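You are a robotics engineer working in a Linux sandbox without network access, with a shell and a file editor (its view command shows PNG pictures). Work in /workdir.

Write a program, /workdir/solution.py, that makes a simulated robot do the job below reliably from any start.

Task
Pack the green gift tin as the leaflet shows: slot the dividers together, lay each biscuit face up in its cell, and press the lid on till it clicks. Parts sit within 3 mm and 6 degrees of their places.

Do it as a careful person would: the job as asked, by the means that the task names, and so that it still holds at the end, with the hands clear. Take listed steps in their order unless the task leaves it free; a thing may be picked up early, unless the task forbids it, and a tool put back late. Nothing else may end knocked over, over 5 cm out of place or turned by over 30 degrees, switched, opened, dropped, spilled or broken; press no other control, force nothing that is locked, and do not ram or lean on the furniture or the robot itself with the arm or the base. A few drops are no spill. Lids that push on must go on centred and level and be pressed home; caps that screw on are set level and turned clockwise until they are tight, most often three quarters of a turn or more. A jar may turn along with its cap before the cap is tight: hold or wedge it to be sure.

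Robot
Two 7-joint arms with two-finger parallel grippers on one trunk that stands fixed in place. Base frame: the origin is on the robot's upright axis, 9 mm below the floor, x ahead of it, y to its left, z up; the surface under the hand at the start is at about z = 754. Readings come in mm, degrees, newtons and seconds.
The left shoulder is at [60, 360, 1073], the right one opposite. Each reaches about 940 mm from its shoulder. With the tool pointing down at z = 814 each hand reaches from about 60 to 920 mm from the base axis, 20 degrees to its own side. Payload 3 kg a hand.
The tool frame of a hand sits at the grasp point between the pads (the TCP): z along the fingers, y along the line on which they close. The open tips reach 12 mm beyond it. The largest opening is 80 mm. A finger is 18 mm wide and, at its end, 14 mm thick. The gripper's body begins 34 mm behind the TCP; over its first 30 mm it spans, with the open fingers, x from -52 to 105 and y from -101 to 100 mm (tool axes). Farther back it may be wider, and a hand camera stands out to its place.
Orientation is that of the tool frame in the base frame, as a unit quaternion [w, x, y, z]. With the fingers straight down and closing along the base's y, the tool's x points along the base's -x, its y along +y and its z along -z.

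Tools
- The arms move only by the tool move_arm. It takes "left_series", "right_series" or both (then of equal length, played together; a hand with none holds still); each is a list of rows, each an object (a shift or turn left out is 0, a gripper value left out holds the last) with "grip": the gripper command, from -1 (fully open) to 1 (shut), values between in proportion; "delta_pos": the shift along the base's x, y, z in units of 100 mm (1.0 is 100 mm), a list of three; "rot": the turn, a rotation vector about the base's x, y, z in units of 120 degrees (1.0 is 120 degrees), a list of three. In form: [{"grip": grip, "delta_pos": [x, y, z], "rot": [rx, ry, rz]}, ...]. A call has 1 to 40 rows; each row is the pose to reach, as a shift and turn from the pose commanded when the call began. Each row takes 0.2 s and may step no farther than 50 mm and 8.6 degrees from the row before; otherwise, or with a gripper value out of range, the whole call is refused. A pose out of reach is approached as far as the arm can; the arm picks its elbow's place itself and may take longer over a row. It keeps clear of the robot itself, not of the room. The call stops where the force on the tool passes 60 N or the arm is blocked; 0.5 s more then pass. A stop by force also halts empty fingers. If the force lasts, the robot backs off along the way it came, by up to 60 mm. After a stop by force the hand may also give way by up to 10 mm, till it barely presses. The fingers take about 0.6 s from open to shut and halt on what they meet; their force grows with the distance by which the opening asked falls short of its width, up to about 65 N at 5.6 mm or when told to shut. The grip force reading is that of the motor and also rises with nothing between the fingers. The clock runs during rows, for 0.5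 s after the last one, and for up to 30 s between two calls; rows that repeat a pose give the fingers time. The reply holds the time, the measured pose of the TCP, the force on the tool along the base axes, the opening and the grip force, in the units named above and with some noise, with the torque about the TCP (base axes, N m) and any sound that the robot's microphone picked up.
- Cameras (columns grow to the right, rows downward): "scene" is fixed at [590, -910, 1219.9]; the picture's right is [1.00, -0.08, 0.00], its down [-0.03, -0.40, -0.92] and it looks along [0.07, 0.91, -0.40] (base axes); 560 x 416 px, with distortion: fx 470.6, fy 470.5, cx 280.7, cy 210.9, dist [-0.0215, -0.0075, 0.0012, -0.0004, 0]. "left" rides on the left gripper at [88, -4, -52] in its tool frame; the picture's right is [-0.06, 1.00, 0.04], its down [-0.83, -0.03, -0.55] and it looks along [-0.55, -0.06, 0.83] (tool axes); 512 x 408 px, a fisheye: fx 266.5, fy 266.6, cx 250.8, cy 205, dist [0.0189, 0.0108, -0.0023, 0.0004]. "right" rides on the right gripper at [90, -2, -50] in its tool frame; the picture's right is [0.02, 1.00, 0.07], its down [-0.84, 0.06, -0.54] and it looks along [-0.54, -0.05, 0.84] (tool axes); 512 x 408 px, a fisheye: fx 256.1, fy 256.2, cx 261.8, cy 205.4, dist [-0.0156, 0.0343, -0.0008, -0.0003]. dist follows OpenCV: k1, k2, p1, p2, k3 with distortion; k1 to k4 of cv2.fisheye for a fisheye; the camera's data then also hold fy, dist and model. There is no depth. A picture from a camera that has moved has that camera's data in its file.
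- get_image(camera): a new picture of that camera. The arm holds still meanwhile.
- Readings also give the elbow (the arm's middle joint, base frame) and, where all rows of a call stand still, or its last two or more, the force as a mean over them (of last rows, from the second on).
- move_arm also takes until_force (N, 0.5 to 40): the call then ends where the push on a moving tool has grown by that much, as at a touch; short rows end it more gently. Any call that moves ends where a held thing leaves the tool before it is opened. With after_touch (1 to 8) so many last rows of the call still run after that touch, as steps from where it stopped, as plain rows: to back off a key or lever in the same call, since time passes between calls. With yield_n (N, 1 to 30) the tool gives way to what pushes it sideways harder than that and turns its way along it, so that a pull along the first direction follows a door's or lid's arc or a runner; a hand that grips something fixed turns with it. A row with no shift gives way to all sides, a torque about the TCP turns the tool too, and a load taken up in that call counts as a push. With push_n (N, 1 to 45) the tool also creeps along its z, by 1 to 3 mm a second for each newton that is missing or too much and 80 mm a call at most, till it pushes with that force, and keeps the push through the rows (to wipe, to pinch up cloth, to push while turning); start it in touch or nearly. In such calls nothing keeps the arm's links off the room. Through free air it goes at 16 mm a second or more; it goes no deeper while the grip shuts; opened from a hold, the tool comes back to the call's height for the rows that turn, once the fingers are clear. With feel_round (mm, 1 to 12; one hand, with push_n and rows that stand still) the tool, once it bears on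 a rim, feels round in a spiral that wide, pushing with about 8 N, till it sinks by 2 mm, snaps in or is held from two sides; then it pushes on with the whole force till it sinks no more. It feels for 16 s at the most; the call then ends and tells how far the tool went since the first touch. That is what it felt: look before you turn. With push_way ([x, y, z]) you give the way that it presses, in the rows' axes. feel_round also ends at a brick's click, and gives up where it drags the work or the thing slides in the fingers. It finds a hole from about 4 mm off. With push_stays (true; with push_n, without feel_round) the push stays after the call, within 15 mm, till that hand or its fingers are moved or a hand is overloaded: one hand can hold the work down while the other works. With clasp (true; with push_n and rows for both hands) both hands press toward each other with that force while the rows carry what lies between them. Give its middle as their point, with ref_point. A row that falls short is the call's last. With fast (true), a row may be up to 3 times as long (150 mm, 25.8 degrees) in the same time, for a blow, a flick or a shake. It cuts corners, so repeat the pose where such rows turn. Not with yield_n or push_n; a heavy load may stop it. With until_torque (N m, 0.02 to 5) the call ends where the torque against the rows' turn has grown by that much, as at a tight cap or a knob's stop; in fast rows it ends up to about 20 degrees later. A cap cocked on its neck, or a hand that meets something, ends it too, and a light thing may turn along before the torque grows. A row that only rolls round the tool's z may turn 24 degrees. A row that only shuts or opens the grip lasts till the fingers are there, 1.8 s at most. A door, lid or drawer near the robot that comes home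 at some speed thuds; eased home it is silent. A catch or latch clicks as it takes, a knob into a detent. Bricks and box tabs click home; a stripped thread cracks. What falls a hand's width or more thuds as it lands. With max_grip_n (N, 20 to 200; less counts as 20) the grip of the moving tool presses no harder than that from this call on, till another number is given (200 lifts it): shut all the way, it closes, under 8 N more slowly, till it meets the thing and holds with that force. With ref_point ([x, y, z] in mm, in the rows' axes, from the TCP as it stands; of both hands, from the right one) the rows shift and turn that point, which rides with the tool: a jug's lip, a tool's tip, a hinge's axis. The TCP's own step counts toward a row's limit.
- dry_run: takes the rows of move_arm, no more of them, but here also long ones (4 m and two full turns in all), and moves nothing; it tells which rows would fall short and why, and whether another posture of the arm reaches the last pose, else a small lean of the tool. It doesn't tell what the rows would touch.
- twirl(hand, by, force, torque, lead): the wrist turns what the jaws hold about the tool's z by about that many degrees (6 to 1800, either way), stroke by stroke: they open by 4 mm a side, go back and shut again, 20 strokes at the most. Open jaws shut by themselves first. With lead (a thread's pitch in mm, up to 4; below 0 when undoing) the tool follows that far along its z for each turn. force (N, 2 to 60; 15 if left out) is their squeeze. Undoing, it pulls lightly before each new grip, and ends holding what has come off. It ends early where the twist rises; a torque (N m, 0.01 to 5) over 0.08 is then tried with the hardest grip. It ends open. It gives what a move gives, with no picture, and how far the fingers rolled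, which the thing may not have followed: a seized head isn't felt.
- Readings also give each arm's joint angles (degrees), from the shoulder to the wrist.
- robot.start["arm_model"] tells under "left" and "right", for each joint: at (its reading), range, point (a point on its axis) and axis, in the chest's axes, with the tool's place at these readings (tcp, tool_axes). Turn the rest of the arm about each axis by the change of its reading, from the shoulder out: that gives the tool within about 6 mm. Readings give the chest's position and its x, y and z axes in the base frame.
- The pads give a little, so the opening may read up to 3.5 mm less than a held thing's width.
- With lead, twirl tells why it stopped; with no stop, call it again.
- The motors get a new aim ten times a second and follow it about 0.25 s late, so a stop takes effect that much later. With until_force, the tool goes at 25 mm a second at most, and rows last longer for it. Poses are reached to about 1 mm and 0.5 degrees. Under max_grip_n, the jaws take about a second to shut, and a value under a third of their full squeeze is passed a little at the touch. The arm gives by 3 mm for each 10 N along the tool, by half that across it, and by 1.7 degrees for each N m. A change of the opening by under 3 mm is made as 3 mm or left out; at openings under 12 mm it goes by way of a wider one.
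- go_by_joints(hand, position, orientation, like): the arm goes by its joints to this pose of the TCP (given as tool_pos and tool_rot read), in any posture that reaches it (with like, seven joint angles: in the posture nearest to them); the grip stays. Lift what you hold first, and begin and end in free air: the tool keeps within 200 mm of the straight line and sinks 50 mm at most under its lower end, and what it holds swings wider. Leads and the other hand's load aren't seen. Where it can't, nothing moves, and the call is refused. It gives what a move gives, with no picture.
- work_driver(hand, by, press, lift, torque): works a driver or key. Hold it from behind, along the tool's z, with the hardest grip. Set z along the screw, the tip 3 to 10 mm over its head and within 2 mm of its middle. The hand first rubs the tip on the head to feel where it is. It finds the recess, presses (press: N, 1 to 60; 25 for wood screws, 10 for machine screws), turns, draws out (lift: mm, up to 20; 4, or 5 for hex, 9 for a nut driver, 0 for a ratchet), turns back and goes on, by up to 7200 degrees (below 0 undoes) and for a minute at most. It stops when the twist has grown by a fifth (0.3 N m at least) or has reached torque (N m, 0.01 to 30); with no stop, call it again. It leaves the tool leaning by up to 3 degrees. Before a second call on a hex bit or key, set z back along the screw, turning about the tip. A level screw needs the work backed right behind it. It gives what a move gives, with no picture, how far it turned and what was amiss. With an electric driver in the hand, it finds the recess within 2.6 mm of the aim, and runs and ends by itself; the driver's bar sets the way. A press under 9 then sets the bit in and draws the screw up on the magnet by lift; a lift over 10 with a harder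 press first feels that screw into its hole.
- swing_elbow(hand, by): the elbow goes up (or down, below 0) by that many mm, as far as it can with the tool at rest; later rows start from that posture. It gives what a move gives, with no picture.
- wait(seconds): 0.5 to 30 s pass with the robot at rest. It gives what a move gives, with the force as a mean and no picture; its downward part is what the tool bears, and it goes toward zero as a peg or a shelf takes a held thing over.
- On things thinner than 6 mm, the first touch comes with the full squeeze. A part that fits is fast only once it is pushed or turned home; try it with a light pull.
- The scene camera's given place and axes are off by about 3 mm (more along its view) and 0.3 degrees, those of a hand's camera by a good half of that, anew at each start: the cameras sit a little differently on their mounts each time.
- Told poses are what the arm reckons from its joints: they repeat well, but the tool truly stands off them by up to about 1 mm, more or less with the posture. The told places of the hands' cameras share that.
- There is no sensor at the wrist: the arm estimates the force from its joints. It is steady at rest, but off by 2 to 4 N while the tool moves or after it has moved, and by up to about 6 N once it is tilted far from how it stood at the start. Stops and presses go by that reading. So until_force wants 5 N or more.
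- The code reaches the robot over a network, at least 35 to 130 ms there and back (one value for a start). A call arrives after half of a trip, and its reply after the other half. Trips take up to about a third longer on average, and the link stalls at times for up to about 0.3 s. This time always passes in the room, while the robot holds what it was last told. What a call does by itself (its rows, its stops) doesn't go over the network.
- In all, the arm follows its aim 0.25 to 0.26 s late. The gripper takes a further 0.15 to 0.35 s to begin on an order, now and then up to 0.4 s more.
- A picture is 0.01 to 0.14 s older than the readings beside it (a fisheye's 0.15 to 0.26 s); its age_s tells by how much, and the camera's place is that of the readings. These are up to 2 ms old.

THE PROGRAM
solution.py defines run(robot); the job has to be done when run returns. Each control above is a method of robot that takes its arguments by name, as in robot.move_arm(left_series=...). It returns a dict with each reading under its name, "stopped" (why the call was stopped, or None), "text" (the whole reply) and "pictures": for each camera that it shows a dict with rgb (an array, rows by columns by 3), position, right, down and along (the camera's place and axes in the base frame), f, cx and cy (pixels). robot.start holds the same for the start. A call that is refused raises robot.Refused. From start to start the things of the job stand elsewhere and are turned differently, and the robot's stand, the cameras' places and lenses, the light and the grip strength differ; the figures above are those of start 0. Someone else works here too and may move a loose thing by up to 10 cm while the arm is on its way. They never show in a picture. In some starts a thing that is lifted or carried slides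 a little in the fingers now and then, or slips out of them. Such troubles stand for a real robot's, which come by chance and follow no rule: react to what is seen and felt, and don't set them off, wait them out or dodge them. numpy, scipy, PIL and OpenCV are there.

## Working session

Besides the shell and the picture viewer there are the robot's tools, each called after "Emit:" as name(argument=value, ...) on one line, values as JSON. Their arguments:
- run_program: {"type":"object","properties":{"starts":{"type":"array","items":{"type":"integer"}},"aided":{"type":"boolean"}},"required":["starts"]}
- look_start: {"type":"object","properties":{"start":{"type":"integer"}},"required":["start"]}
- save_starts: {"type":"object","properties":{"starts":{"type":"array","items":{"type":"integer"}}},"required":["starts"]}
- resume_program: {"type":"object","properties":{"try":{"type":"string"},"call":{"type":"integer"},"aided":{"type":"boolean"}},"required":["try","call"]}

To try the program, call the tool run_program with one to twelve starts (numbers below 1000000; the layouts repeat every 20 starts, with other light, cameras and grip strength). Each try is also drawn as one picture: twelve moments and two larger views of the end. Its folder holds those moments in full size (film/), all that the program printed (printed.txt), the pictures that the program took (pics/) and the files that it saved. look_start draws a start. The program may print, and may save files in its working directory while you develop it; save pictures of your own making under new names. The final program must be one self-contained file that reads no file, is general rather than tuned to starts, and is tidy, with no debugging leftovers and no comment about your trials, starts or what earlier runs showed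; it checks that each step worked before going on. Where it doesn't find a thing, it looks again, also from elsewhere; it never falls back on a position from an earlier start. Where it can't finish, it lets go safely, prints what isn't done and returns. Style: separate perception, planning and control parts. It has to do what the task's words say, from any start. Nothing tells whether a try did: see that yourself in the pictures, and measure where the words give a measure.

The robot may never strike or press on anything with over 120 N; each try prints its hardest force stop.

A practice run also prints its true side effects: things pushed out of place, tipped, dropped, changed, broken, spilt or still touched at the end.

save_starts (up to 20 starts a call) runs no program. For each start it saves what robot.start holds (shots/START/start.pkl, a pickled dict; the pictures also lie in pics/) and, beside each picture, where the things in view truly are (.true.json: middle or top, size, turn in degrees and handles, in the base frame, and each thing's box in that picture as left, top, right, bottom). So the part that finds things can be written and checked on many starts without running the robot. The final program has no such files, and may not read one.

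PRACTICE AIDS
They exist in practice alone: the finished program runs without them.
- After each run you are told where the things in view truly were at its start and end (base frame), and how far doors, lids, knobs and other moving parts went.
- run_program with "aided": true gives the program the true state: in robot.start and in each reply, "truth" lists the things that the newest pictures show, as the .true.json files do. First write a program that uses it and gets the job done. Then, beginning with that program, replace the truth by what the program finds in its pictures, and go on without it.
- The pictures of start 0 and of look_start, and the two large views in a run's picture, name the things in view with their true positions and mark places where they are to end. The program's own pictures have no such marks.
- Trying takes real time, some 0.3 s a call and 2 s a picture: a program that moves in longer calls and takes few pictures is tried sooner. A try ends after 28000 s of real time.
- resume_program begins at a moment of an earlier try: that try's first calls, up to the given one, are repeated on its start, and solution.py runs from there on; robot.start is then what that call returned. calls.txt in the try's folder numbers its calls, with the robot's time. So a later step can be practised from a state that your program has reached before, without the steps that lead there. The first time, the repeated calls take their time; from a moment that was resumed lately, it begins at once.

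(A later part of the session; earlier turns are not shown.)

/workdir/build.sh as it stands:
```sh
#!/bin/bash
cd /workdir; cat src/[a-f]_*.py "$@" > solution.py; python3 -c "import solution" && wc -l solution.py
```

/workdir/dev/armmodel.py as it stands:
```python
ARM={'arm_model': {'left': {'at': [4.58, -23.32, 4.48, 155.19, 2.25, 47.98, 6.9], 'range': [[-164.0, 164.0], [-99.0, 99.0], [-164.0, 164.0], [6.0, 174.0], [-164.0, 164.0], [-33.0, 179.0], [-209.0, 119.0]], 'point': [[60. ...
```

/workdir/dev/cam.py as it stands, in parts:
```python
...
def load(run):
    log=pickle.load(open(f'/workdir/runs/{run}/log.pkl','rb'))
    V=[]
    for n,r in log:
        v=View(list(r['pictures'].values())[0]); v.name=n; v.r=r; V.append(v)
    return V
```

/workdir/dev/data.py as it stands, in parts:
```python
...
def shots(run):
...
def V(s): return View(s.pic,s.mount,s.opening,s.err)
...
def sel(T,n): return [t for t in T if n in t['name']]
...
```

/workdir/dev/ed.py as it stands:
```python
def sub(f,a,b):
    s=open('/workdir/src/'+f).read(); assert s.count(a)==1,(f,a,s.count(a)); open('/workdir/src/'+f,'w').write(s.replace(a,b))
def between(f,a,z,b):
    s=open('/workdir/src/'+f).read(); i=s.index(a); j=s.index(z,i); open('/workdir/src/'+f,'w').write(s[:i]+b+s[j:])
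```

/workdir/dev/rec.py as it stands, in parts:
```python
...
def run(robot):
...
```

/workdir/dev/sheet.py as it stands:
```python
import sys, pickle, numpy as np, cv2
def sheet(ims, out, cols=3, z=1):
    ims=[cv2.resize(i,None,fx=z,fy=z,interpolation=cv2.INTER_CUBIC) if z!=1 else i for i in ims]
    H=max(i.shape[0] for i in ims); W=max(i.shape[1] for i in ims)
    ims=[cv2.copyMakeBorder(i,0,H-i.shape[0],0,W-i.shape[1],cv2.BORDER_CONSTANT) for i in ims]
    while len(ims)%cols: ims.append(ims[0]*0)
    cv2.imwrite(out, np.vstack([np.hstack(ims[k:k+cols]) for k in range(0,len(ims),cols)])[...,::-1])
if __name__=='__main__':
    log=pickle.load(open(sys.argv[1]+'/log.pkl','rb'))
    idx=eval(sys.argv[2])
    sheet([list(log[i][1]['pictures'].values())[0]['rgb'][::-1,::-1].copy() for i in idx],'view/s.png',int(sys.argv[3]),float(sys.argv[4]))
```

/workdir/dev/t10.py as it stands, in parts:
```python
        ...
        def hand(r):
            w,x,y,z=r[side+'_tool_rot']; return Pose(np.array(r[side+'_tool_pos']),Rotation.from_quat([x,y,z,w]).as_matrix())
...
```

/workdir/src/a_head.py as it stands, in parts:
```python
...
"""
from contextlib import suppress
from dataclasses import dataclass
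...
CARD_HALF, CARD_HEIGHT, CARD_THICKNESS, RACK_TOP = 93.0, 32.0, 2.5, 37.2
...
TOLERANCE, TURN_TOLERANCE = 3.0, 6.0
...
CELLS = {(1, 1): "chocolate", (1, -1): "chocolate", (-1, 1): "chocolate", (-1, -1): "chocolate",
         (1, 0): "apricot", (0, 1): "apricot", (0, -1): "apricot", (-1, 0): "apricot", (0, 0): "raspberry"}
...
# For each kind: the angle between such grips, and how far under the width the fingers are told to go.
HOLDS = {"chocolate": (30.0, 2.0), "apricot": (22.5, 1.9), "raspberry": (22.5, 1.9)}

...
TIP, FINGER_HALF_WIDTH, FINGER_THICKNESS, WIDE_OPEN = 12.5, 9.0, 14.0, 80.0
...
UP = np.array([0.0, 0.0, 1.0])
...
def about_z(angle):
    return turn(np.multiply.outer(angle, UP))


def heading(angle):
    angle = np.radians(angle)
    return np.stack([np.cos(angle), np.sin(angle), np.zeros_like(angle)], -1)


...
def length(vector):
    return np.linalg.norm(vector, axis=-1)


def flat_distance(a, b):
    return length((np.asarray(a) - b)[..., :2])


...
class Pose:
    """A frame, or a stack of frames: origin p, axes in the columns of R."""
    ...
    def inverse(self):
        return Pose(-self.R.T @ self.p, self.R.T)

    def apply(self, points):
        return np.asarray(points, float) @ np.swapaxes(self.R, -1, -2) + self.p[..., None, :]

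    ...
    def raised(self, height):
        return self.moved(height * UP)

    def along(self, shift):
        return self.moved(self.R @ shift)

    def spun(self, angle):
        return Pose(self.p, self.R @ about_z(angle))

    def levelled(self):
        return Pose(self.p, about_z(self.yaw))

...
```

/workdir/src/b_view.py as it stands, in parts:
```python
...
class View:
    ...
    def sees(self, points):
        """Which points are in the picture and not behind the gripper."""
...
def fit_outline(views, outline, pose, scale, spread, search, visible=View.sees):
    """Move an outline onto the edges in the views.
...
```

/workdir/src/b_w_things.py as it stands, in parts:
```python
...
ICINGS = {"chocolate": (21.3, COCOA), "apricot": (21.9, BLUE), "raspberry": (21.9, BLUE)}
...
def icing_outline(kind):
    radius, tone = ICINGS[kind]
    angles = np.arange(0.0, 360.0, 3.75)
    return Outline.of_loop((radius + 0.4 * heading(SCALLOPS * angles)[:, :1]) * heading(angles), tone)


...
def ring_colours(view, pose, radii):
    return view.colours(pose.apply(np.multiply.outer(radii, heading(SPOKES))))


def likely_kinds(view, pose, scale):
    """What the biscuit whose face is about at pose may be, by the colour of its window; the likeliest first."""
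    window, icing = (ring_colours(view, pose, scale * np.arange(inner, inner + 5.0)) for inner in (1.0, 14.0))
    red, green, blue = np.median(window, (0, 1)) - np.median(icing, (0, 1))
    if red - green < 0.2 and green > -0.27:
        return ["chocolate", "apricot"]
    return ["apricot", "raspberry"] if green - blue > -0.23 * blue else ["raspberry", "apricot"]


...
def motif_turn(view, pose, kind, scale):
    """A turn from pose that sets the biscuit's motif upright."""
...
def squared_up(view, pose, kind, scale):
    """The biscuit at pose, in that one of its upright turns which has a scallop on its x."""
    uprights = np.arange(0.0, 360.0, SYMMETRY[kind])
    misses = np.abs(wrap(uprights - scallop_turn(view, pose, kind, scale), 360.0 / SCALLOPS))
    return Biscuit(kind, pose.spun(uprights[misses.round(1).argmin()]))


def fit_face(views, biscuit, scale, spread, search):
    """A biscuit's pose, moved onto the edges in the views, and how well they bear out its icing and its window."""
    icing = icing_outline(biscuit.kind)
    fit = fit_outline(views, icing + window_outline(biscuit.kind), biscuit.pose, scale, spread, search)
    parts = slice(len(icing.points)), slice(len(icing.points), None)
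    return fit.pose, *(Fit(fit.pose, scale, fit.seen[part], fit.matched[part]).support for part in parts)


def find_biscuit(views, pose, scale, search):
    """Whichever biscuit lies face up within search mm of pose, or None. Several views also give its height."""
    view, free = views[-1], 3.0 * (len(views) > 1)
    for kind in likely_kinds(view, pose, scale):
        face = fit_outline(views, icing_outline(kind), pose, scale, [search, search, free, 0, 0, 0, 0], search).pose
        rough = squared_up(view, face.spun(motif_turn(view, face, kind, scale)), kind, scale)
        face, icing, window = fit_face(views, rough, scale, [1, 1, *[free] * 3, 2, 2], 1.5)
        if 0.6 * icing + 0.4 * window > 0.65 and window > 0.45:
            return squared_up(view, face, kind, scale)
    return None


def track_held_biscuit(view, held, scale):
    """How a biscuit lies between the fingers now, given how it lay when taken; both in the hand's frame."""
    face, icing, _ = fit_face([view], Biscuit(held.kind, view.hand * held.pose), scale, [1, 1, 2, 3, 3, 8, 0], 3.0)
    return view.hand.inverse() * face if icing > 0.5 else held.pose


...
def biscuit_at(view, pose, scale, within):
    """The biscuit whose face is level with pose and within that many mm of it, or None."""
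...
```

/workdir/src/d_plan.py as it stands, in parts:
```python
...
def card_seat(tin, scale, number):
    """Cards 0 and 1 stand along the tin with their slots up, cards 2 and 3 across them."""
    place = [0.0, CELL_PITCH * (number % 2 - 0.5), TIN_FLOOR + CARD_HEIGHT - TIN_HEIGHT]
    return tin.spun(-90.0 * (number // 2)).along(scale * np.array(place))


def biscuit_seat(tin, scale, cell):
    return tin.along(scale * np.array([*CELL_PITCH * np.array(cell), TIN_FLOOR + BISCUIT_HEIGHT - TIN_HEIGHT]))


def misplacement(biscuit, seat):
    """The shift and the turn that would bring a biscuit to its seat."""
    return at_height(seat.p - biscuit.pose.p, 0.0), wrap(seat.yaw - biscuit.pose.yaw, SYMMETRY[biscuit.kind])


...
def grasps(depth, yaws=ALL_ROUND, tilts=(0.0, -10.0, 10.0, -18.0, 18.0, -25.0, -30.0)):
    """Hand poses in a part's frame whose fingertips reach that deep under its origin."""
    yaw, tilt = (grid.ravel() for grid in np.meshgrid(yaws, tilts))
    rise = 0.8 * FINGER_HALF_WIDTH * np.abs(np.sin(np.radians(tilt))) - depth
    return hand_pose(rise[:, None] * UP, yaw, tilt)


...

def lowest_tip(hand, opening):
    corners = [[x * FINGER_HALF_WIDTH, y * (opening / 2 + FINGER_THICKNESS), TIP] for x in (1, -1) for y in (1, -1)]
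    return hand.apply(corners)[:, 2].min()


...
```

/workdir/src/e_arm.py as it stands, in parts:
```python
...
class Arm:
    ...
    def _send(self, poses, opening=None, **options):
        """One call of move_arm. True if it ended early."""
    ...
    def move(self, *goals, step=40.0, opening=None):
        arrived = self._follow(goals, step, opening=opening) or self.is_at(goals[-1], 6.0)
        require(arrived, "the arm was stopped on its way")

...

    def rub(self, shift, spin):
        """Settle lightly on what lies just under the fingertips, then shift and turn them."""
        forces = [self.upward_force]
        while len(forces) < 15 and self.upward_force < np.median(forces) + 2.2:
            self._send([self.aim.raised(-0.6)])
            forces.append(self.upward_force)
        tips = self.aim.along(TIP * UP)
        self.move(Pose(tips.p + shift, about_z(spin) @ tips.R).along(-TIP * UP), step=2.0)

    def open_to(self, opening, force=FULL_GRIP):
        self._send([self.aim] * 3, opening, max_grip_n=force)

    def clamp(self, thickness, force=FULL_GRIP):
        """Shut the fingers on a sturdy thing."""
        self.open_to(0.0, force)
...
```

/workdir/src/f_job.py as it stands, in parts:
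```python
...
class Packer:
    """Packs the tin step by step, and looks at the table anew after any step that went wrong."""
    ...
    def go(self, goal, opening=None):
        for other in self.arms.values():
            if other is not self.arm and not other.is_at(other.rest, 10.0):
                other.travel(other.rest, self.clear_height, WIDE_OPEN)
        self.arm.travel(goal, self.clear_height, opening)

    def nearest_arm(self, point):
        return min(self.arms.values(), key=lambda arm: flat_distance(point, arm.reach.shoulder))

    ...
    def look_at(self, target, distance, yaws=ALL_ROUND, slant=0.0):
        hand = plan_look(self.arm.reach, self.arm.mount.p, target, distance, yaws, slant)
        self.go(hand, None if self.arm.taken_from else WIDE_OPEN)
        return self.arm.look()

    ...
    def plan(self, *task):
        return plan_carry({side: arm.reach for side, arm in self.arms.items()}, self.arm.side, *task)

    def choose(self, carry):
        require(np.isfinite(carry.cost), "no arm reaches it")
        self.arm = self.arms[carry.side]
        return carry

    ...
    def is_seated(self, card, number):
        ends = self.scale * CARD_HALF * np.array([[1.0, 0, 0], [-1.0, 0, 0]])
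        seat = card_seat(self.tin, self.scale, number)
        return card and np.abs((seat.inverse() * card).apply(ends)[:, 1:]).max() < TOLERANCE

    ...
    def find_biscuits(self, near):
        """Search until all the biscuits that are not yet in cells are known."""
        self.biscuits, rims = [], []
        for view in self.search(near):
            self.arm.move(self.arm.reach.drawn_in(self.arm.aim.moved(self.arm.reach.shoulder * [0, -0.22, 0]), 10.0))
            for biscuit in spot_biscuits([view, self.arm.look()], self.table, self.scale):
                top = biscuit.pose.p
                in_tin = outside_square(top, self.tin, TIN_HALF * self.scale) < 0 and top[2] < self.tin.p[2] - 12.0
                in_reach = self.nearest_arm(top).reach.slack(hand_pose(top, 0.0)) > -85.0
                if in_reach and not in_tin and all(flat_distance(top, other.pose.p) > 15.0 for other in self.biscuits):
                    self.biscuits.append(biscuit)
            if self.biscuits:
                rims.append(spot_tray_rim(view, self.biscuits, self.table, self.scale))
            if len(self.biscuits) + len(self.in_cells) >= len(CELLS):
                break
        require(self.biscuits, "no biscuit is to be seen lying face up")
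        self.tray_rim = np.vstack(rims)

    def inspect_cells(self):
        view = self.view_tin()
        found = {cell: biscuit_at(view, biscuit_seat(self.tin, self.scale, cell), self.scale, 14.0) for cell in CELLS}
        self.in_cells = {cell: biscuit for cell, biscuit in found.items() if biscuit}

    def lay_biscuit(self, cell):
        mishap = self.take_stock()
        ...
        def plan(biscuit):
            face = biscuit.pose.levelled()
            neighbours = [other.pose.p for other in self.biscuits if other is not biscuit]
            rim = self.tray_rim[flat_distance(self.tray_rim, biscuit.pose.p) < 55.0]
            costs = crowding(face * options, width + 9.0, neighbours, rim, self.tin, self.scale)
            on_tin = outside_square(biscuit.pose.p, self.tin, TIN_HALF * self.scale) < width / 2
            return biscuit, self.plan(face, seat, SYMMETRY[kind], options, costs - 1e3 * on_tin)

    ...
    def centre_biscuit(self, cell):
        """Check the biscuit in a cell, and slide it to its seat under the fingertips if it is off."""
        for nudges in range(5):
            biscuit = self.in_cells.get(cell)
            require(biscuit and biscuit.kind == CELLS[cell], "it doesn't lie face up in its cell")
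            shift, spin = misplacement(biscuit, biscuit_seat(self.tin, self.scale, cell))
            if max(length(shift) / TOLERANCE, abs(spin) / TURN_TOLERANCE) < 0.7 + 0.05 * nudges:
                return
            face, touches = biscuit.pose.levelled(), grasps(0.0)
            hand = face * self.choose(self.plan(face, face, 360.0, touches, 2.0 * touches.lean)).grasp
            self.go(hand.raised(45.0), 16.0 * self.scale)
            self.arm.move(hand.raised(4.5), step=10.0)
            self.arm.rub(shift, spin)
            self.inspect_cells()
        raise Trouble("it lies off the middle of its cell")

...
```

```bash
cd /workdir && cat > dev/t11.py <<'E'
exec(open('/workdir/dev/data.py').read())
SC=pickle.load(open('dev/sc.pkl','rb'))
from multiprocessing import Pool
def work(run):
    S=shots(run); sc=SC[int(run.split('start')[1])%20]; out=[]
    for a,b in zip(S,S[1:]):
        if not(b.stack.startswith('look<find_biscuits') or b.stack.startswith('look<approach') and a.stack.startswith('look<approach')) or not b.truth: continue
        views=[V(a),V(b)]
        if 'approach' in b.stack: views=views[::-1]
        for t in sel(b.truth,'biscuit'):
            p=np.array(t['centre'])+[0,0,7.6*sc]
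            if not all(v.sees(p) for v in views): continue
            if 'approach' in b.stack and flat_distance(p,b.hand.p)>25: continue
            T=sel(b.truth,'green gift')
            if T and flat_distance(T[0]['centre'],p)<110: continue
            pose=Pose(p+np.random.randn(3),np.eye(3)); view=views[-1]; free=3.; row={'run':run,'i':b.i,'name':t['name'],'near':'approach' in b.stack,'d':length(p-view.camera.p)}
            window, icing = (ring_colours(view, pose, sc * np.arange(inner, inner + 5.0)) for inner in (1.0, 14.0))
            row['col']=np.median(window, (0, 1)) - np.median(icing, (0, 1)); row['likely']=likely_kinds(view,pose,sc)
            for kind in ICINGS:
                face = fit_outline(views, icing_outline(kind), pose, sc, [3, 3, free, 0, 0, 0, 0], 3).pose
                rough = squared_up(view, face.spun(motif_turn(view, face, kind, sc)), kind, sc)
                face, ic, wi = fit_face(views, rough, sc, [1, 1, *[free] * 3, 2, 2], 1.5)
                row[kind]=(ic,wi)
                window, icing = (ring_colours(view, face, sc * np.arange(inner, inner + 4.0)) for inner in (0.5, 15.0))
                row['col'+kind]=np.median(window, (0, 1)) - np.median(icing, (0, 1))
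            out.append(row)
    return out
if __name__=='__main__':
    runs=[f.split('/')[1] for f in sorted(glob.glob('runs/0[234][2349]_*/rec.pkl')) if f.split('/')[1][:3] in('023','024','039','042')]
    R=sum(Pool(2).map(work,runs),[]); pickle.dump(R,open('dev/kinds.pkl','wb')); print(len(R), R[0])
E
time OMP_NUM_THREADS=1 python3 dev/t11.py
```

```text
436 {'run': '024_start200', 'i': 18, 'name': 'chocolate sandwich biscuit', 'near': False, 'd': np.float64(408.54529185624125), 'col': array([0.68, 0.73, 0.47], dtype=float32), 'likely': ['chocolate', 'apricot'], 'chocolate': (np.float64(1.0), np.float64(1.0)), 'colchocolate': array([0.68, 0.73, 0.47], dtype=float32), 'apricot': (np.float64(0.041666666666666664), np.float64(0.0)), 'colapricot': array([0.69, 0.73, 0.49], dtype=float32), 'raspberry': (np.float64(0.046875), np.float64(0.0)), 'colraspberry': array([0.69, 0.73, 0.49], dtype=float32)}
real	0m37.809s
user	1m2.702s
sys	0m0.847s
```

```bash
cd /workdir && cat > dev/t12.py <<'E'
import pickle,numpy as np
np.set_printoptions(precision=2,suppress=True,linewidth=200)
R=pickle.load(open('dev/kinds.pkl','rb')); K=['chocolate','apricot','raspberry']
print(set(r['name'] for r in R))
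for near in (False,True):
  for k in K:
    rr=[r for r in R if k in r['name'] and r['near']==near]
    print('near' if near else 'far',k,len(rr),'likely wrong',sum(r['likely'][0]!=k for r in rr))
    for j in K:
        a=np.array([r[j] for r in rr]); print('   as',j[:4],'icing',np.percentile(a[:,0],[0,5,50,95,100]),'window',np.percentile(a[:,1],[0,5,50,95,100]))
    c=np.array([r['col'+k] for r in rr]); 
    if k!='chocolate': print('   g/b',np.percentile(c[:,1]/c[:,2],[0,5,50,95,100]),' g-b',np.percentile(c[:,1]-c[:,2],[0,5,50,95,100]), 'win diff',np.percentile([r['apricot'][1]-r['raspberry'][1] for r in rr],[0,5,50,95,100]))
for r in R:
    k=[k for k in K if k in r['name']][0]
    if r['likely'][0]!=k: print(r['run'],r['i'],k,r['near'],r['col'],r['col'+k],[np.round(r[j],2) for j in K])
E
python3 dev/t12.py
```

```text
{'raspberry sandwich biscuit', 'apricot sandwich biscuit', 'chocolate sandwich biscuit'}
far chocolate 89 likely wrong 0
   as choc icing [0. 0. 1. 1. 1.] window [0. 0. 1. 1. 1.]
   as apri icing [0.   0.   0.15 0.49 0.6 ] window [0.   0.   0.03 0.57 0.69]
   as rasp icing [0.   0.   0.1  0.53 0.63] window [0.   0.   0.05 0.59 0.83]
far apricot 206 likely wrong 84
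   as choc icing [0.   0.   0.   0.29 0.39] window [0.   0.   0.87 1.   1.  ]
   as apri icing [0. 0. 1. 1. 1.] window [0. 0. 1. 1. 1.]
   as rasp icing [0. 0. 1. 1. 1.] window [0.   0.   0.62 0.89 1.  ]
   g/b [-30.5   -0.16   0.58   2.29  61.  ]  g-b [-0.   -0.    0.39  0.96  1.17] win diff [-0.06  0.    0.28  0.43  0.57]
far raspberry 90 likely wrong 0
   as choc icing [0.   0.   0.   0.38 0.46] window [0.   0.   0.   0.23 0.57]
   as apri icing [0.88 0.93 1.   1.   1.  ] window [0.46 0.49 0.57 0.89 1.  ]
   as rasp icing [0.89 0.93 1.   1.   1.  ] window [0.94 0.98 1.   1.   1.  ]
   g/b [0.94 0.97 1.13 1.34 1.39]  g-b [-0.51 -0.45 -0.14  0.04  0.11] win diff [-0.54 -0.51 -0.42 -0.11  0.03]
near chocolate 24 likely wrong 0
   as choc icing [0.83 0.86 1.   1.   1.  ] window [0.76 0.8  0.93 1.   1.  ]
   as apri icing [0.16 0.25 0.33 0.46 0.53] window [0.09 0.1  0.18 0.27 0.29]
   as rasp icing [0.27 0.28 0.36 0.45 0.51] window [0.07 0.12 0.2  0.3  0.34]
near apricot 23 likely wrong 0
   as choc icing [0.34 0.34 0.53 0.91 0.92] window [0.05 0.13 0.23 0.44 0.49]
   as apri icing [0.83 0.91 1.   1.   1.  ] window [0.97 0.98 1.   1.   1.  ]
   as rasp icing [0.81 0.88 0.99 1.   1.  ] window [0.22 0.29 0.36 0.48 0.53]
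   g/b [0.41 0.44 0.54 0.68 0.72]  g-b [0.31 0.37 0.7  1.   1.18] win diff [0.47 0.52 0.64 0.71 0.78]
near raspberry 4 likely wrong 0
   as choc icing [0.39 0.41 0.64 0.75 0.75] window [0.   0.   0.   0.01 0.02]
   as apri icing [0.83 0.85 0.98 1.   1.  ] window [0.42 0.42 0.45 0.47 0.47]
   as rasp icing [0.83 0.85 0.98 1.   1.  ] window [1. 1. 1. 1. 1.]
   g/b [0.98 0.99 1.07 1.16 1.17]  g-b [-0.25 -0.23 -0.1   0.01  0.03] win diff [-0.58 -0.58 -0.55 -0.53 -0.53]
024_start200 248 apricot False [-0. -0. -0.] [-0. -0. -0.] [array([0., 0.]), array([0.05, 0.  ]), array([0.03, 0.04])]
024_start200 252 apricot False [-0. -0. -0.] [-0. -0. -0.] [array([0., 0.]), array([0., 0.]), array([0., 0.])]
024_start200 256 apricot False [-0. -0. -0.] [-0. -0. -0.] [array([0.19, 0.2 ]), array([0.02, 0.  ]), array([0.04, 0.01])]
024_start200 261 apricot False [ 0. -0. -0.] [ 0. -0. -0.] [array([0., 0.]), array([0., 0.]), array([0., 0.])]
024_start200 266 apricot False [ 0.  0. -0.] [ 0.  0. -0.] [array([0., 0.]), array([0., 0.]), array([0., 0.])]
024_start200 271 apricot False [ 0. -0. -0.] [ 0. -0. -0.] [array([0., 0.]), array([0., 0.]), array([0., 0.])]
024_start200 277 apricot False [-0.  0.  0.] [-0.  0.  0.] [array([0., 0.]), array([0., 0.]), array([0., 0.])]
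024_start200 282 apricot False [-0. -0. -0.] [-0. -0. -0.] [array([0., 0.]), array([0., 0.]), array([0., 0.])]
024_start200 286 apricot False [-0. -0. -0.] [-0. -0. -0.] [array([0., 0.]), array([0., 0.]), array([0., 0.])]
024_start200 290 apricot False [-0.  0. -0.] [-0. -0. -0.] [array([0., 0.]), array([0., 0.]), array([0., 0.])]
024_start200 294 apricot False [0. 0. 0.] [0. 0. 0.] [array([0., 0.]), array([0., 0.]), array([0., 0.])]
024_start200 322 apricot False [ 0.  0. -0.] [0. 0. 0.] [array([0., 0.]), array([0., 0.]), array([0., 0.])]
024_start200 326 apricot False [0. 0. 0.] [0. 0. 0.] [array([0.14, 0.14]), array([0., 0.]), array([0.02, 0.  ])]
024_start200 330 apricot False [0. 0. 0.] [0. 0. 0.] [array([0., 0.]), array([0., 0.]), array([0., 0.])]
024_start200 334 apricot False [-0.  0.  0.] [-0.  0.  0.] [array([0., 0.]), array([0., 0.]), array([0., 0.])]
024_start200 338 apricot False [0. 0. 0.] [0. 0. 0.] [array([0., 0.]), array([0., 0.]), array([0., 0.])]
024_start200 343 apricot False [ 0.  0. -0.] [ 0.  0. -0.] [array([0., 0.]), array([0., 0.]), array([0., 0.])]
024_start200 347 apricot False [ 0. -0.  0.] [ 0. -0.  0.] [array([0., 0.]), array([0., 0.]), array([0., 0.])]
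024_start200 351 apricot False [-0. -0. -0.] [-0. -0. -0.] [array([0., 0.]), array([0.04, 0.04]), array([0.04, 0.02])]
024_start200 355 apricot False [ 0. -0.  0.] [ 0. -0.  0.] [array([0., 0.]), array([0., 0.]), array([0., 0.])]
024_start200 359 apricot False [-0. -0.  0.] [-0. -0.  0.] [array([0., 0.]), array([0., 0.]), array([0., 0.])]
024_start200 363 apricot False [0. 0. 0.] [0. 0. 0.] [array([0., 0.]), array([0., 0.]), array([0., 0.])]
024_start200 400 apricot False [ 0. -0. -0.] [ 0. -0. -0.] [array([0.08, 0.1 ]), array([0., 0.]), array([0., 0.])]
024_start200 404 apricot False [-0. -0. -0.] [-0. -0. -0.] [array([0., 0.]), array([0., 0.]), array([0., 0.])]
024_start200 408 apricot False [0. 0. 0.] [0. 0. 0.] [array([0., 0.]), array([0., 0.]), array([0., 0.])]
024_start200 412 apricot False [ 0.  0. -0.] [-0. -0. -0.] [array([0., 0.]), array([0., 0.]), array([0., 0.])]
024_start200 417 apricot False [-0.  0. -0.] [-0.  0. -0.] [array([0., 0.]), array([0., 0.]), array([0., 0.])]
024_start200 421 apricot False [-0. -0. -0.] [-0. -0. -0.] [array([0., 0.]), array([0., 0.]), array([0., 0.])]
024_start200 425 apricot False [-0. -0. -0.] [-0. -0. -0.] [array([0., 0.]), array([0.04, 0.07]), array([0.06, 0.03])]
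024_start200 429 apricot False [-0.  0.  0.] [-0.  0.  0.] [array([0., 0.]), array([0., 0.]), array([0., 0.])]
024_start200 433 apricot False [0. 0. 0.] [0. 0. 0.] [array([0., 0.]), array([0., 0.]), array([0., 0.])]
024_start200 437 apricot False [ 0.  0. -0.] [ 0.  0. -0.] [array([0., 0.]), array([0., 0.]), array([0., 0.])]
024_start205 31 apricot False [-0.26 -0.68 -0.84] [-0.27 -0.72 -0.88] [array([0.  , 0.29]), array([1., 1.]), array([1.  , 0.46])]
024_start205 256 apricot False [-0.38 -0.73 -0.93] [-0.38 -0.78 -1.01] [array([0.  , 0.21]), array([1.  , 0.99]), array([1. , 0.9])]
024_start205 256 apricot False [-0.35 -0.73 -0.95] [-0.34 -0.77 -1.03] [array([0.  , 0.88]), array([1., 1.]), array([1.  , 0.88])]
024_start205 256 apricot False [-0.32 -0.63 -0.78] [-0.34 -0.66 -0.81] [array([0., 0.]), array([0.91, 0.99]), array([0.92, 1.  ])]
024_start205 261 apricot False [-0.24 -0.67 -0.82] [-0.24 -0.67 -0.81] [array([0.  , 0.29]), array([1., 1.]), array([1.  , 0.42])]
024_start217 207 apricot False [-0.12 -0.38 -0.47] [-0.1  -0.36 -0.45] [array([0.  , 0.21]), array([1., 1.]), array([1.  , 0.59])]
024_start217 314 apricot False [-0.1  -0.35 -0.45] [-0.08 -0.34 -0.43] [array([0.  , 0.15]), array([1., 1.]), array([1.  , 0.59])]
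024_start217 362 apricot False [-0. -0. -0.] [-0. -0. -0.] [array([0., 0.]), array([0.03, 0.05]), array([0.03, 0.03])]
024_start217 374 apricot False [ 0. -0. -0.] [ 0. -0. -0.] [array([0., 0.]), array([0.04, 0.06]), array([0.04, 0.12])]
024_start217 378 apricot False [ 0.  0. -0.] [ 0.  0. -0.] [array([0., 0.]), array([0., 0.]), array([0., 0.])]
024_start217 382 apricot False [-0. -0. -0.] [-0. -0. -0.] [array([0., 0.]), array([0., 0.]), array([0., 0.])]
024_start217 387 apricot False [-0.  0. -0.] [-0. -0. -0.] [array([0., 0.]), array([0.01, 0.  ]), array([0.01, 0.02])]
024_start217 392 apricot False [-0.  0. -0.] [-0.  0. -0.] [array([0., 0.]), array([0., 0.]), array([0., 0.])]
024_start217 396 apricot False [0. 0. 0.] [0. 0. 0.] [array([0., 0.]), array([0., 0.]), array([0., 0.])]
024_start217 401 apricot False [-0. -0. -0.] [-0. -0. -0.] [array([0., 0.]), array([0., 0.]), array([0., 0.])]
024_start217 406 apricot False [0. 0. 0.] [0. 0. 0.] [array([0., 0.]), array([0., 0.]), array([0., 0.])]
024_start217 410 apricot False [0. 0. 0.] [0. 0. 0.] [array([0., 0.]), array([0.  , 0.02]), array([0.  , 0.01])]
024_start217 415 apricot False [0. 0. 0.] [0. 0. 0.] [array([0., 0.]), array([0.12, 0.1 ]), array([0.09, 0.08])]
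024_start217 419 apricot False [0. 0. 0.] [0. 0. 0.] [array([0., 0.]), array([0., 0.]), array([0., 0.])]
024_start217 426 apricot False [0. 0. 0.] [-0. -0.  0.] [array([0., 0.]), array([0., 0.]), array([0., 0.])]
024_start217 430 apricot False [ 0. -0. -0.] [ 0. -0. -0.] [array([0., 0.]), array([0., 0.]), array([0., 0.])]
024_start217 435 apricot False [-0.  0. -0.] [ 0.  0. -0.] [array([0., 0.]), array([0., 0.]), array([0., 0.])]
024_start218 19 apricot False [-0.21 -0.65 -0.8 ] [-0.2  -0.63 -0.77] [array([0.  , 0.41]), array([1., 1.]), array([1.  , 0.62])]
042_start205 24 apricot False [-0.21 -0.59 -0.7 ] [-0.2  -0.65 -0.86] [array([0.  , 0.98]), array([1., 1.]), array([1.  , 0.71])]
042_start205 326 apricot False [-0.19 -0.59 -0.74] [-0.19 -0.63 -0.85] [array([0.  , 0.98]), array([1., 1.]), array([1.  , 0.57])]
042_start205 333 apricot False [-0.23 -0.58 -0.69] [-0.16 -0.56 -0.73] [array([0.  , 0.56]), array([1., 1.]), array([1.  , 0.83])]
042_start205 354 apricot False [-0.19 -0.58 -0.73] [-0.17 -0.57 -0.74] [array([0.  , 0.78]), array([0.96, 0.97]), array([0.96, 0.67])]
042_start205 361 apricot False [-0.22 -0.55 -0.66] [-0.14 -0.54 -0.7 ] [array([0.  , 0.64]), array([1., 1.]), array([1.  , 0.83])]
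042_start217 24 apricot False [-0.14 -0.4  -0.5 ] [-0.12 -0.37 -0.46] [array([0., 0.]), array([1., 1.]), array([1.  , 0.53])]
042_start217 327 apricot False [-0.14 -0.42 -0.52] [-0.11 -0.38 -0.48] [array([0., 0.]), array([1., 1.]), array([1.  , 0.57])]
042_start217 349 apricot False [0. 0. 0.] [0. 0. 0.] [array([0., 0.]), array([0.02, 0.03]), array([0.03, 0.02])]
042_start217 353 apricot False [ 0. -0. -0.] [ 0. -0. -0.] [array([0., 0.]), array([0., 0.]), array([0., 0.])]
042_start217 357 apricot False [ 0. -0. -0.] [-0. -0. -0.] [array([0., 0.]), array([0.02, 0.01]), array([0.02, 0.02])]
042_start217 361 apricot False [-0. -0. -0.] [-0. -0. -0.] [array([0., 0.]), array([0.06, 0.06]), array([0.05, 0.04])]
042_start217 366 apricot False [-0. -0. -0.] [-0. -0. -0.] [array([0., 0.]), array([0., 0.]), array([0., 0.])]
042_start217 371 apricot False [-0. -0. -0.] [-0. -0. -0.] [array([0., 0.]), array([0.07, 0.06]), array([0.07, 0.06])]
042_start217 376 apricot False [-0. -0. -0.] [-0. -0. -0.] [array([0., 0.]), array([0., 0.]), array([0., 0.])]
042_start217 380 apricot False [0. 0. 0.] [0. 0. 0.] [array([0.15, 0.15]), array([0.21, 0.23]), array([0.22, 0.21])]
042_start217 384 apricot False [ 0. -0.  0.] [-0. -0. -0.] [array([0., 0.]), array([0., 0.]), array([0., 0.])]
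042_start217 389 apricot False [ 0.  0. -0.] [-0. -0.  0.] [array([0.29, 0.32]), array([0.22, 0.25]), array([0.27, 0.26])]
042_start217 393 apricot False [-0.  0.  0.] [-0.  0.  0.] [array([0.19, 0.18]), array([0.16, 0.2 ]), array([0.16, 0.2 ])]
042_start217 400 apricot False [0. 0. 0.] [-0. -0. -0.] [array([0., 0.]), array([0., 0.]), array([0., 0.])]
042_start217 404 apricot False [0. 0. 0.] [0. 0. 0.] [array([0.21, 0.18]), array([0.17, 0.2 ]), array([0.17, 0.19])]
042_start217 408 apricot False [-0. -0. -0.] [-0. -0. -0.] [array([0., 0.]), array([0.17, 0.2 ]), array([0.17, 0.22])]
042_start217 412 apricot False [0. 0. 0.] [0. 0. 0.] [array([0., 0.]), array([0., 0.]), array([0., 0.])]
042_start217 416 apricot False [ 0.  0. -0.] [ 0.  0. -0.] [array([0.23, 0.19]), array([0.05, 0.08]), array([0.05, 0.12])]
042_start217 420 apricot False [0. 0. 0.] [0. 0. 0.] [array([0., 0.]), array([0., 0.]), array([0., 0.])]
042_start217 424 apricot False [0. 0. 0.] [-0. -0. -0.] [array([0., 0.]), array([0., 0.]), array([0., 0.])]
042_start217 429 apricot False [0. 0. 0.] [0. 0. 0.] [array([0., 0.]), array([0.01, 0.01]), array([0.  , 0.01])]
042_start217 433 apricot False [0. 0. 0.] [0. 0. 0.] [array([0., 0.]), array([0., 0.]), array([0., 0.])]
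042_start217 437 apricot False [0. 0. 0.] [0. 0. 0.] [array([0., 0.]), array([0., 0.]), array([0., 0.])]
042_start217 441 apricot False [-0. -0. -0.] [-0. -0. -0.] [array([0., 0.]), array([0., 0.]), array([0., 0.])]
```

```bash
cd /workdir && python3 - <<'E'
exec(open('dev/ed.py').read())
sub('b_w_things.py','green - blue > -0.23 * blue','green > 0.88 * blue')
between('b_w_things.py','    view, free = views[-1], 3.0','def track_held_biscuit','''    view, free, found = views[-1], 3.0 * (len(views) > 1), {0.0: None}
    for rank, kind in enumerate(likely_kinds(view, pose, scale)):
        face = fit_outline(views, icing_outline(kind), pose, scale, [search, search, free, 0, 0, 0, 0], search).pose
        rough = squared_up(view, face.spun(motif_turn(view, face, kind, scale)), kind, scale)
        face, icing, window = fit_face(views, rough, scale, [1, 1, *[free] * 3, 2, 2], 1.5)
        if 0.6 * icing + 0.4 * window > 0.65 and window > 0.45:
            found[icing + window - 0.12 * rank] = squared_up(view, face, kind, scale)
    return found[max(found)]


''')
sub('b_w_things.py','scale, [1, 1, 2, 3, 3, 8, 0], 3.0)','scale, [0, 0, 2, 3, 3, 8, 0], 3.0)')
sub('a_head.py','HOLDS = {"chocolate": (30.0, 2.0), "apricot": (22.5, 1.9), "raspberry": (22.5, 1.9)}','HOLDS = {"chocolate": (30.0, 1.9), "apricot": (22.5, 1.8), "raspberry": (22.5, 1.8)}')
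sub('f_job.py','and top[2] < self.tin.p[2] - 12.0','and top[2] < self.tin.p[2] + 2.0')
sub('f_job.py','''        self.tray_rim = np.vstack(rims)
''','''        self.tray_rim = np.vstack(rims)
        surplus = Counter(each.kind for each in (*self.biscuits, *self.in_cells.values())) - Counter(CELLS.values())
        self.biscuits = [self.seen_close_up(each) if each.kind in surplus else each for each in self.biscuits]

    def seen_close_up(self, guess):
        self.arm = self.nearest_arm(guess.pose.p)
        return biscuit_at(self.look_at(guess.pose.p, 165.0), guess.pose.levelled(), self.scale, 8.0) or guess
''')
sub('a_head.py','from contextlib import suppress','from collections import Counter\nfrom contextlib import suppress')
between('e_arm.py','    def rub(','    def open_to','''    def rub(self, shift, spin):
        """Settle lightly on what lies just under the fingertips, then shift and turn it.

        It is twisted to and fro on the way, so that it slides easily and doesn't drag along what it lies on.
        """
        forces = [self.upward_force]
        while len(forces) < 15 and self.upward_force < np.median(forces) + 2.2:
            self._send([self.aim.raised(-0.6)])
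            forces.append(self.upward_force)
        tips = self.aim.along(TIP * UP)
        self.move(*(Pose(tips.p + share * shift, about_z(share * spin + twist) @ tips.R).along(-TIP * UP)
                    for share, twist in ((0.25, 12.0), (0.75, -12.0), (1.0, 0.0))), step=2.0)

''')
E
cat dev/ex22.py; grep -n "RUB\|cells\|seated\|tin \|prepared" runs/042_start109/notes.txt | cut -c1-200 | head -40; sed -n 190,196p runs/042_start109/calls.txt | cut -c1-160
```

```text
def run(robot):
    import pickle
    r=robot.get_image(camera='left'); r2=robot.get_image(camera='right'); w=robot.wait(seconds=.5)
    st=pickle.load(open('/workdir/shots/12/start.pkl','rb')) if False else None
    robot.start={**ARM,**w,'pictures':{**r['pictures'],**r2['pictures']}}
    P=Packer(robot); A=P.arm=P.arms['right']
    T=r2['truth']+r['truth']; tin=[t for t in T if 'green gift' in t['name']][0]; P.table=tin['foot_top_z'][0]
    B={tuple(t['centre']):t for t in T if 'bisc' in t['name'] and flat_distance(t['centre'],tin['centre'])<110}
    B=list(B.values()); rng=np.random.default_rng(1)
    for b in (B*9)[:9]:
        face=Pose(at_height(b['centre'],b['foot_top_z'][1]),about_z(tin['yaw']))
        hand=face*P.choose(P.plan(face,face,360.,grasps(0.))).grasp; A=P.arm
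        P.go(hand.raised(45),16.)
        for k in range(2):
            A.move(hand.raised(5)); t0=_true('bisc',face.p); sh=2*heading(rng.uniform(0,360)) if k==0 else -sh; sp=(6,-6)[k]
            A.rub(sh,sp); A.move(A.aim.raised(6)); t1=_true('bisc',face.p)
            print(b['name'][:4],A.side,round(float(hand.lean)),np.round(sh[:2],1),sp,np.subtract(t1['centre'],t0['centre']),t1['yaw']-t0['yaw'],A.heard)
1:[20] tin [718.41  80.71 791.17] 29.9 0.9296 753.98 ([718.0, 81.0, 773.0], 120.0, 0.928, [754.0, 792.0])
2:[20] STEP find the tin True t 48.1
4:[27] prepared [718.41  80.71 791.17] 29.9 6 9 44
5:[27] STEP bring the tin within reach True t 63.2
6:[27] seated None None
9:[61] seated True [ 93.35  -0.85  -2.82 -92.65  -1.2   -1.24]
11:[61] seated None None
14:[97] seated True [ 93.41  -1.28  -2.97 -92.58  -1.47  -1.42]
16:[97] seated None None
19:[135] seated True [ 9.307e+01  5.200e-01  2.800e-01 -9.293e+01  1.400e-01 -2.000e-02]
21:[135] seated None None
28:[176] seated True [ 9.289e+01 -1.400e-01  9.800e-01 -9.311e+01 -3.000e-02  2.500e-01]
31:[192] cells c2.5/1(1.9/1)
32:[205] RUB [ 2.29 -0.89  0.  ] 0.55
33:[208] cells c2.6/-0(2.9/-0)
34:[221] RUB [ 2.41 -1.05  0.  ] -0.07
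35:[224] cells c3.1/-1(2.9/-0)
36:[235] RUB [ 2.85 -1.23  0.  ] -1.34
37:[238] cells c3.1/1(3.4/1)
38:[249] RUB [ 2.81 -1.25  0.  ] 0.97
39:[252] cells c2.7/-1(3.1/0)
40:[265] RUB [ 2.37 -1.33  0.  ] -1.28
41:[268] cells c2.6/-0(2.5/1)
43:[271] cells c2.5/1(2.5/1)
44:[283] RUB [ 2.16 -1.26  0.  ] 1.38
45:[286] cells c2.3/0(2.5/0)
46:[299] RUB [ 1.87 -1.28  0.  ] 0.04
47:[302] cells c2.8/0(3.1/0)
48:[313] RUB [ 2.47 -1.33  0.  ] 0.45
49:[316] cells c2.7/1(3.4/-0)
50:[328] RUB [ 2.41 -1.3   0.  ] 0.81
51:[331] cells c2.9/-0(3.9/-1)
52:[342] RUB [ 2.48 -1.44  0.  ] -0.23
53:[345] cells c3.1/-1(3.9/-1)
55:[348] cells c3.2/-0(3.9/-1)
56:[361] RUB [ 2.77 -1.6   0.  ] -0.49
57:[364] cells c3.1/-0(3.4/-0)
58:[376] RUB [ 2.72 -1.56  0.  ] -0.19
59:[379] cells c3.5/-2(3.9/0)
60:[391] RUB [ 3.04 -1.82  0.  ] -2.06
190 273.0 s move_arm
191 277.6 s move_arm
192 277.7 s get_image
193 282.1 s move_arm
194 284.1 s move_arm
195 284.9 s move_arm
196 285.8 s move_arm
```

```bash
cd /workdir && python3 - <<'E'
exec(open('dev/ed.py').read())
between('f_job.py','    def is_seated(','    def slot_card','''    def is_seated(self, card, number):
        if not card:
            return False
        ends = self.scale * CARD_HALF * np.array([[1.0, 0, 0], [-1.0, 0, 0]])
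        _, aside, above = (card_seat(self.tin, self.scale, number).inverse() * card).apply(ends).T
        return max(*np.abs(aside), *above) < TOLERANCE

''')
E
cat > dev/ex30.py <<'E'

def run(robot):
    r=robot.get_image(camera='left'); r2=robot.get_image(camera='right'); w=robot.wait(seconds=.5)
    robot.start={**ARM,**w,'pictures':{**r['pictures'],**r2['pictures']}}
    P=Packer(robot); A=P.arm=P.arms['right']
    T=r2['truth']+r['truth']; tin=[t for t in T if 'green gift' in t['name']][0]; P.table=753.98; P.scale=.9296
    P.tin=Pose(np.array([718.41,80.71,791.17]),about_z(29.9)); P.inspect_cells(); rng=np.random.default_rng(1)
    for k in range(10):
        b=P.in_cells[(1,1)]; sh,sp=misplacement(b,biscuit_seat(P.tin,P.scale,(1,1))); s0,p0=sh,sp; t0=P.tin.p
        if k%3==2: sh=sh+3.5*heading(rng.uniform(0,360)); sp+=rng.choice([-6,6])
        face,touches=b.pose.levelled(),grasps(0.)
        hand=face*P.choose(P.plan(face,face,360.,touches,2*touches.lean)).grasp; A=P.arm
        P.go(hand.raised(45),16.*P.scale); A.move(hand.raised(4.5),step=10.); f0=A.upward_force
        A.rub(sh,sp); f1=A.upward_force; P.inspect_cells(); s1,p1=misplacement(P.in_cells[(1,1)],biscuit_seat(P.tin,P.scale,(1,1)))
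        print(A.side,round(float(hand.lean)),'F %.1f'%(f1-f0),'ask',np.round(sh[:2],1),round(sp,1),'got',np.round((s0-s1)[:2],1),round(p0-p1,1),'tin',np.round((P.tin.p-t0)[:2],1),A.heard)
E
./build.sh dev/armmodel.py dev/ex30.py dev/rec.py
```

```text
1472 solution.py
```

Emit:
resume_program(try="042_start109", call=192, aided=true)

```text
start 109: the program crashed; ended at 504 s after 143 calls; force stops 0; side effects: linzer chocolate broken; picture: runs/043_start109/film.png
truly, at the start (base frame, mm): green gift tin middle [718.0, 81.0, 773.0], turned 120.0 degrees; card divider middle [452.0, 329.0, 774.0], turned -80.0 degrees; card divider middle [482.0, 334.0, 774.0], turned 100.0 degrees; card divider middle [513.0, 339.0, 774.0], turned 100.0 degrees; card divider middle [543.0, 344.0, 774.0], turned 100.0 degrees; chocolate sandwich biscuit middle [679.0, -233.0, 766.0], turned 41.0 degrees; chocolate sandwich biscuit middle [653.0, -173.0, 766.0], turned 152.0 degrees; chocolate sandwich biscuit middle [751.0, -316.0, 766.0], turned -68.0 degrees; chocolate sandwich biscuit middle [735.0, -228.0, 766.0], turned -70.0 degrees; apricot sandwich biscuit middle [551.0, -228.0, 765.0], turned 25.0 degrees; apricot sandwich biscuit middle [562.0, -342.0, 765.0], turned -43.0 degrees; apricot sandwich biscuit middle [764.0, -149.0, 765.0], turned -4.0 degrees; apricot sandwich biscuit middle [564.0, -168.0, 765.0], turned 36.0 degrees; raspberry sandwich biscuit middle [640.0, -316.0, 765.0], turned -117.0 degrees; gift tin lid middle [660.0, 359.0, 784.0], turned -172.0 degrees; small baking tray middle [662.0, -240.0, 760.0], turned -96.0 degrees
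truly, at the end (base frame, mm): green gift tin middle [718.0, 74.0, 773.0], turned 122.0 degrees; card divider middle [734.0, 49.0, 773.0], turned 32.0 degrees; card divider middle [703.0, 99.0, 773.0], turned -148.0 degrees; card divider middle [693.0, 59.0, 773.0], turned 122.0 degrees; card divider middle [743.0, 90.0, 773.0], turned 122.0 degrees; chocolate sandwich biscuit middle [679.0, -233.0, 766.0], turned 41.0 degrees; chocolate sandwich biscuit middle [-9421.0, 15655.0, -59983.0], turned 144.0 degrees; chocolate sandwich biscuit middle [751.0, -316.0, 766.0], turned -68.0 degrees; chocolate sandwich biscuit middle [735.0, -228.0, 766.0], turned -70.0 degrees; apricot sandwich biscuit middle [551.0, -228.0, 765.0], turned 25.0 degrees; apricot sandwich biscuit middle [562.0, -342.0, 765.0], turned -43.0 degrees; apricot sandwich biscuit middle [764.0, -149.0, 765.0], turned -4.0 degrees; apricot sandwich biscuit middle [564.0, -168.0, 765.0], turned 36.0 degrees; raspberry sandwich biscuit middle [640.0, -316.0, 765.0], turned -117.0 degrees; gift tin lid middle [660.0, 359.0, 784.0], turned -172.0 degrees; gift tin leaflet middle [975.0, 45.0, 880.0], turned -99.0 degrees
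left 0 F 5.0 ask [ 2.  -1.1] 2.1 got [ 1.6 -0.6] 4.8 tin [ 0.6 -2.2] 
left 0 F 0.4 ask [ 0.4 -0.5] -2.6 got [-0.3 -0.2] -3.3 tin [0.1 0.2] 
left 0 F 3.9 ask [-2.8 -0.6] 6.6 got [-1.5 -0.6] 6.5 tin [-1.4 -0.7] 
left 0 F 3.4 ask [2.2 0.3] -5.9 got [2.1 0.6] -7.4 tin [-0.  -0.3] 
left 0 F 4.1 ask [ 0.  -0.3] 1.5 got [-0.5 -0.3] 0.2 tin [0.3 0. ] 
left 0 F 4.3 ask [2.7 2.7] 7.3 got [2.4 2.8] 6.9 tin [-0.6  0.6] 
left 0 F 3.0 ask [-1.8 -2.9] -5.6 got [-1.7 -2.3] -3.1 tin [-0.3 -0.9] 
left 0 F 5.1 ask [-0.  -0.6] -2.5 got [-0.1 -0.6] -3.6 tin [0.3 0.2] 
left 0 F 3.5 ask [ 3.4 -1.1] -4.9 got [ 2.9 -0.2] -4.9 tin [ 0.3 -0.4] 
Traceback (most recent call last):
  File "solution.py", line 1468, in run
    try: _run(REC)
         ~~~~^^^^^
  File "solution.py", line 1397, in run
    A.rub(sh,sp); f1=A.upward_force; P.inspect_cells(); s1,p1=misplacement(P.in_cells[(1,1)],biscuit_seat(P.tin,P.scale,(1,1)))
                                                                           ~~~~~~~~~~^^^^^^^
KeyError: (1, 1)
```

```bash
cd /workdir && cat > dev/t13.py <<'E'
import pickle,sys,numpy as np
log=pickle.load(open(f'runs/{sys.argv[1]}/rec.pkl','rb')); L=[]
for i,(n,kw,r,tag) in enumerate(log):
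    if 'rub' in tag:
        s='left' if 'left_series' in kw else 'right'
        if not L: p=log[i-1][2]; L=['[%d] %.1f:%.1f'%(i,p[s+'_tool_pos'][2],p[s+'_wrist_force'][2])]
        L.append('%.1f:%.1f%s'%(r[s+'_tool_pos'][2]%10,r[s+'_wrist_force'][2],r.get('heard') or ''))
    elif L: print(*L); L=[]
E
python3 dev/t13.py 043_start109; grep '!!' runs/043_start109/notes.txt
```

```text
[10] 789.2:-0.3 8.4:-0.8 8.5:-0.8 7.0:-0.7 7.1:-0.7 6.3:0.4 5.6:-0.1 5.6:-0.1 5.5:1.7 5.5:3.7 5.4:4.7
[25] 788.3:1.1 8.4:1.1 7.3:0.9 6.4:0.7 6.5:0.7 5.3:0.8 5.3:0.8 5.2:3.3 5.2:1.5
[38] 789.2:-0.3 7.9:-1.0 8.1:-1.0 6.8:-1.7 6.9:-1.8 5.7:-0.8 5.3:-0.4 5.3:0.1 5.3:1.2 5.3:2.6 5.4:3.6
[53] 788.9:0.4 7.6:0.0 7.8:0.0 6.8:-0.1 6.8:-0.1 5.8:0.5 5.4:2.0 5.4:3.5 5.3:3.8
[66] 788.2:-1.2 8.4:-1.2 7.5:-1.4 6.4:-0.7 6.5:-0.7 5.4:0.3 5.4:0.3 5.3:2.1 5.3:2.9
[79] 788.8:0.3 7.7:0.7 7.9:0.7 6.7:1.2 6.8:1.3 5.8:1.4 5.5:2.4 5.5:2.9 5.5:3.8 5.5:4.6
[93] 788.7:0.9 7.5:1.5 7.6:1.6 6.6:1.0 6.7:1.0 5.7:0.7 5.4:0.9 5.4:1.5 5.4:3.3 5.4:3.9
[107] 789.3:0.0 8.2:-1.2 7.2:-1.2 7.2:-1.2 6.2:-1.6 6.2:-1.6 5.5:-0.8 5.5:1.1 5.5:5.1
[120] 788.9:1.1 7.8:0.7 7.8:0.6 6.9:0.7 7.0:0.6 5.7:0.4 5.3:0.8 5.3:1.2 5.3:2.3 5.3:4.3 5.3:4.6
[135] 788.6:0.0 8.4:0.0 6.9:-0.3 6.3:-0.2 6.3:-0.3 7.4:3.1crash 7.4:4.2
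[139] !! rub<w None crash []
```

```bash
cd /workdir && python3 - <<'E'
exec(open('dev/ed.py').read())
between('e_arm.py','    def rub(','    def open_to','''    def rub(self, shift, spin):
        """Settle lightly on what lies just under the fingertips, then shift and turn it.

        The hand twists to and fro all the while. So the arm doesn't stick and jerk on these short
        ways, and the thing slides easily instead of dragging along what it lies on.
        """
        forces = [self.upward_force]
        while len(forces) < 20 and self.upward_force < np.median(forces) + 2.2:
            self._send(twisting(self.aim, -0.45 * UP, 0.0, 2.0))
            forces.append(self.upward_force)
        self.move(*twisting(self.aim, shift, spin, 12.0), step=2.0)

''')
sub('d_plan.py','def lowest_tip(','''def twisting(hand, shift, spin, twist):
    """Poses that shift the fingertips and turn them about the upright, twisting once to either side on the way."""
    tips = hand.along(TIP * UP)
    return [Pose(tips.p + share * shift, about_z(share * spin + extra) @ tips.R).along(-TIP * UP)
            for share, extra in ((0.25, twist), (0.75, -twist), (1.0, 0.0))]


def lowest_tip(''')
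sub('f_job.py','< 0.7 + 0.05 * nudges','< 0.77 + 0.04 * nudges')
E
sed -i 's/range(10)/range(14)/' dev/ex30.py; ./build.sh dev/armmodel.py dev/ex30.py dev/rec.py
```

```text
1478 solution.py
```

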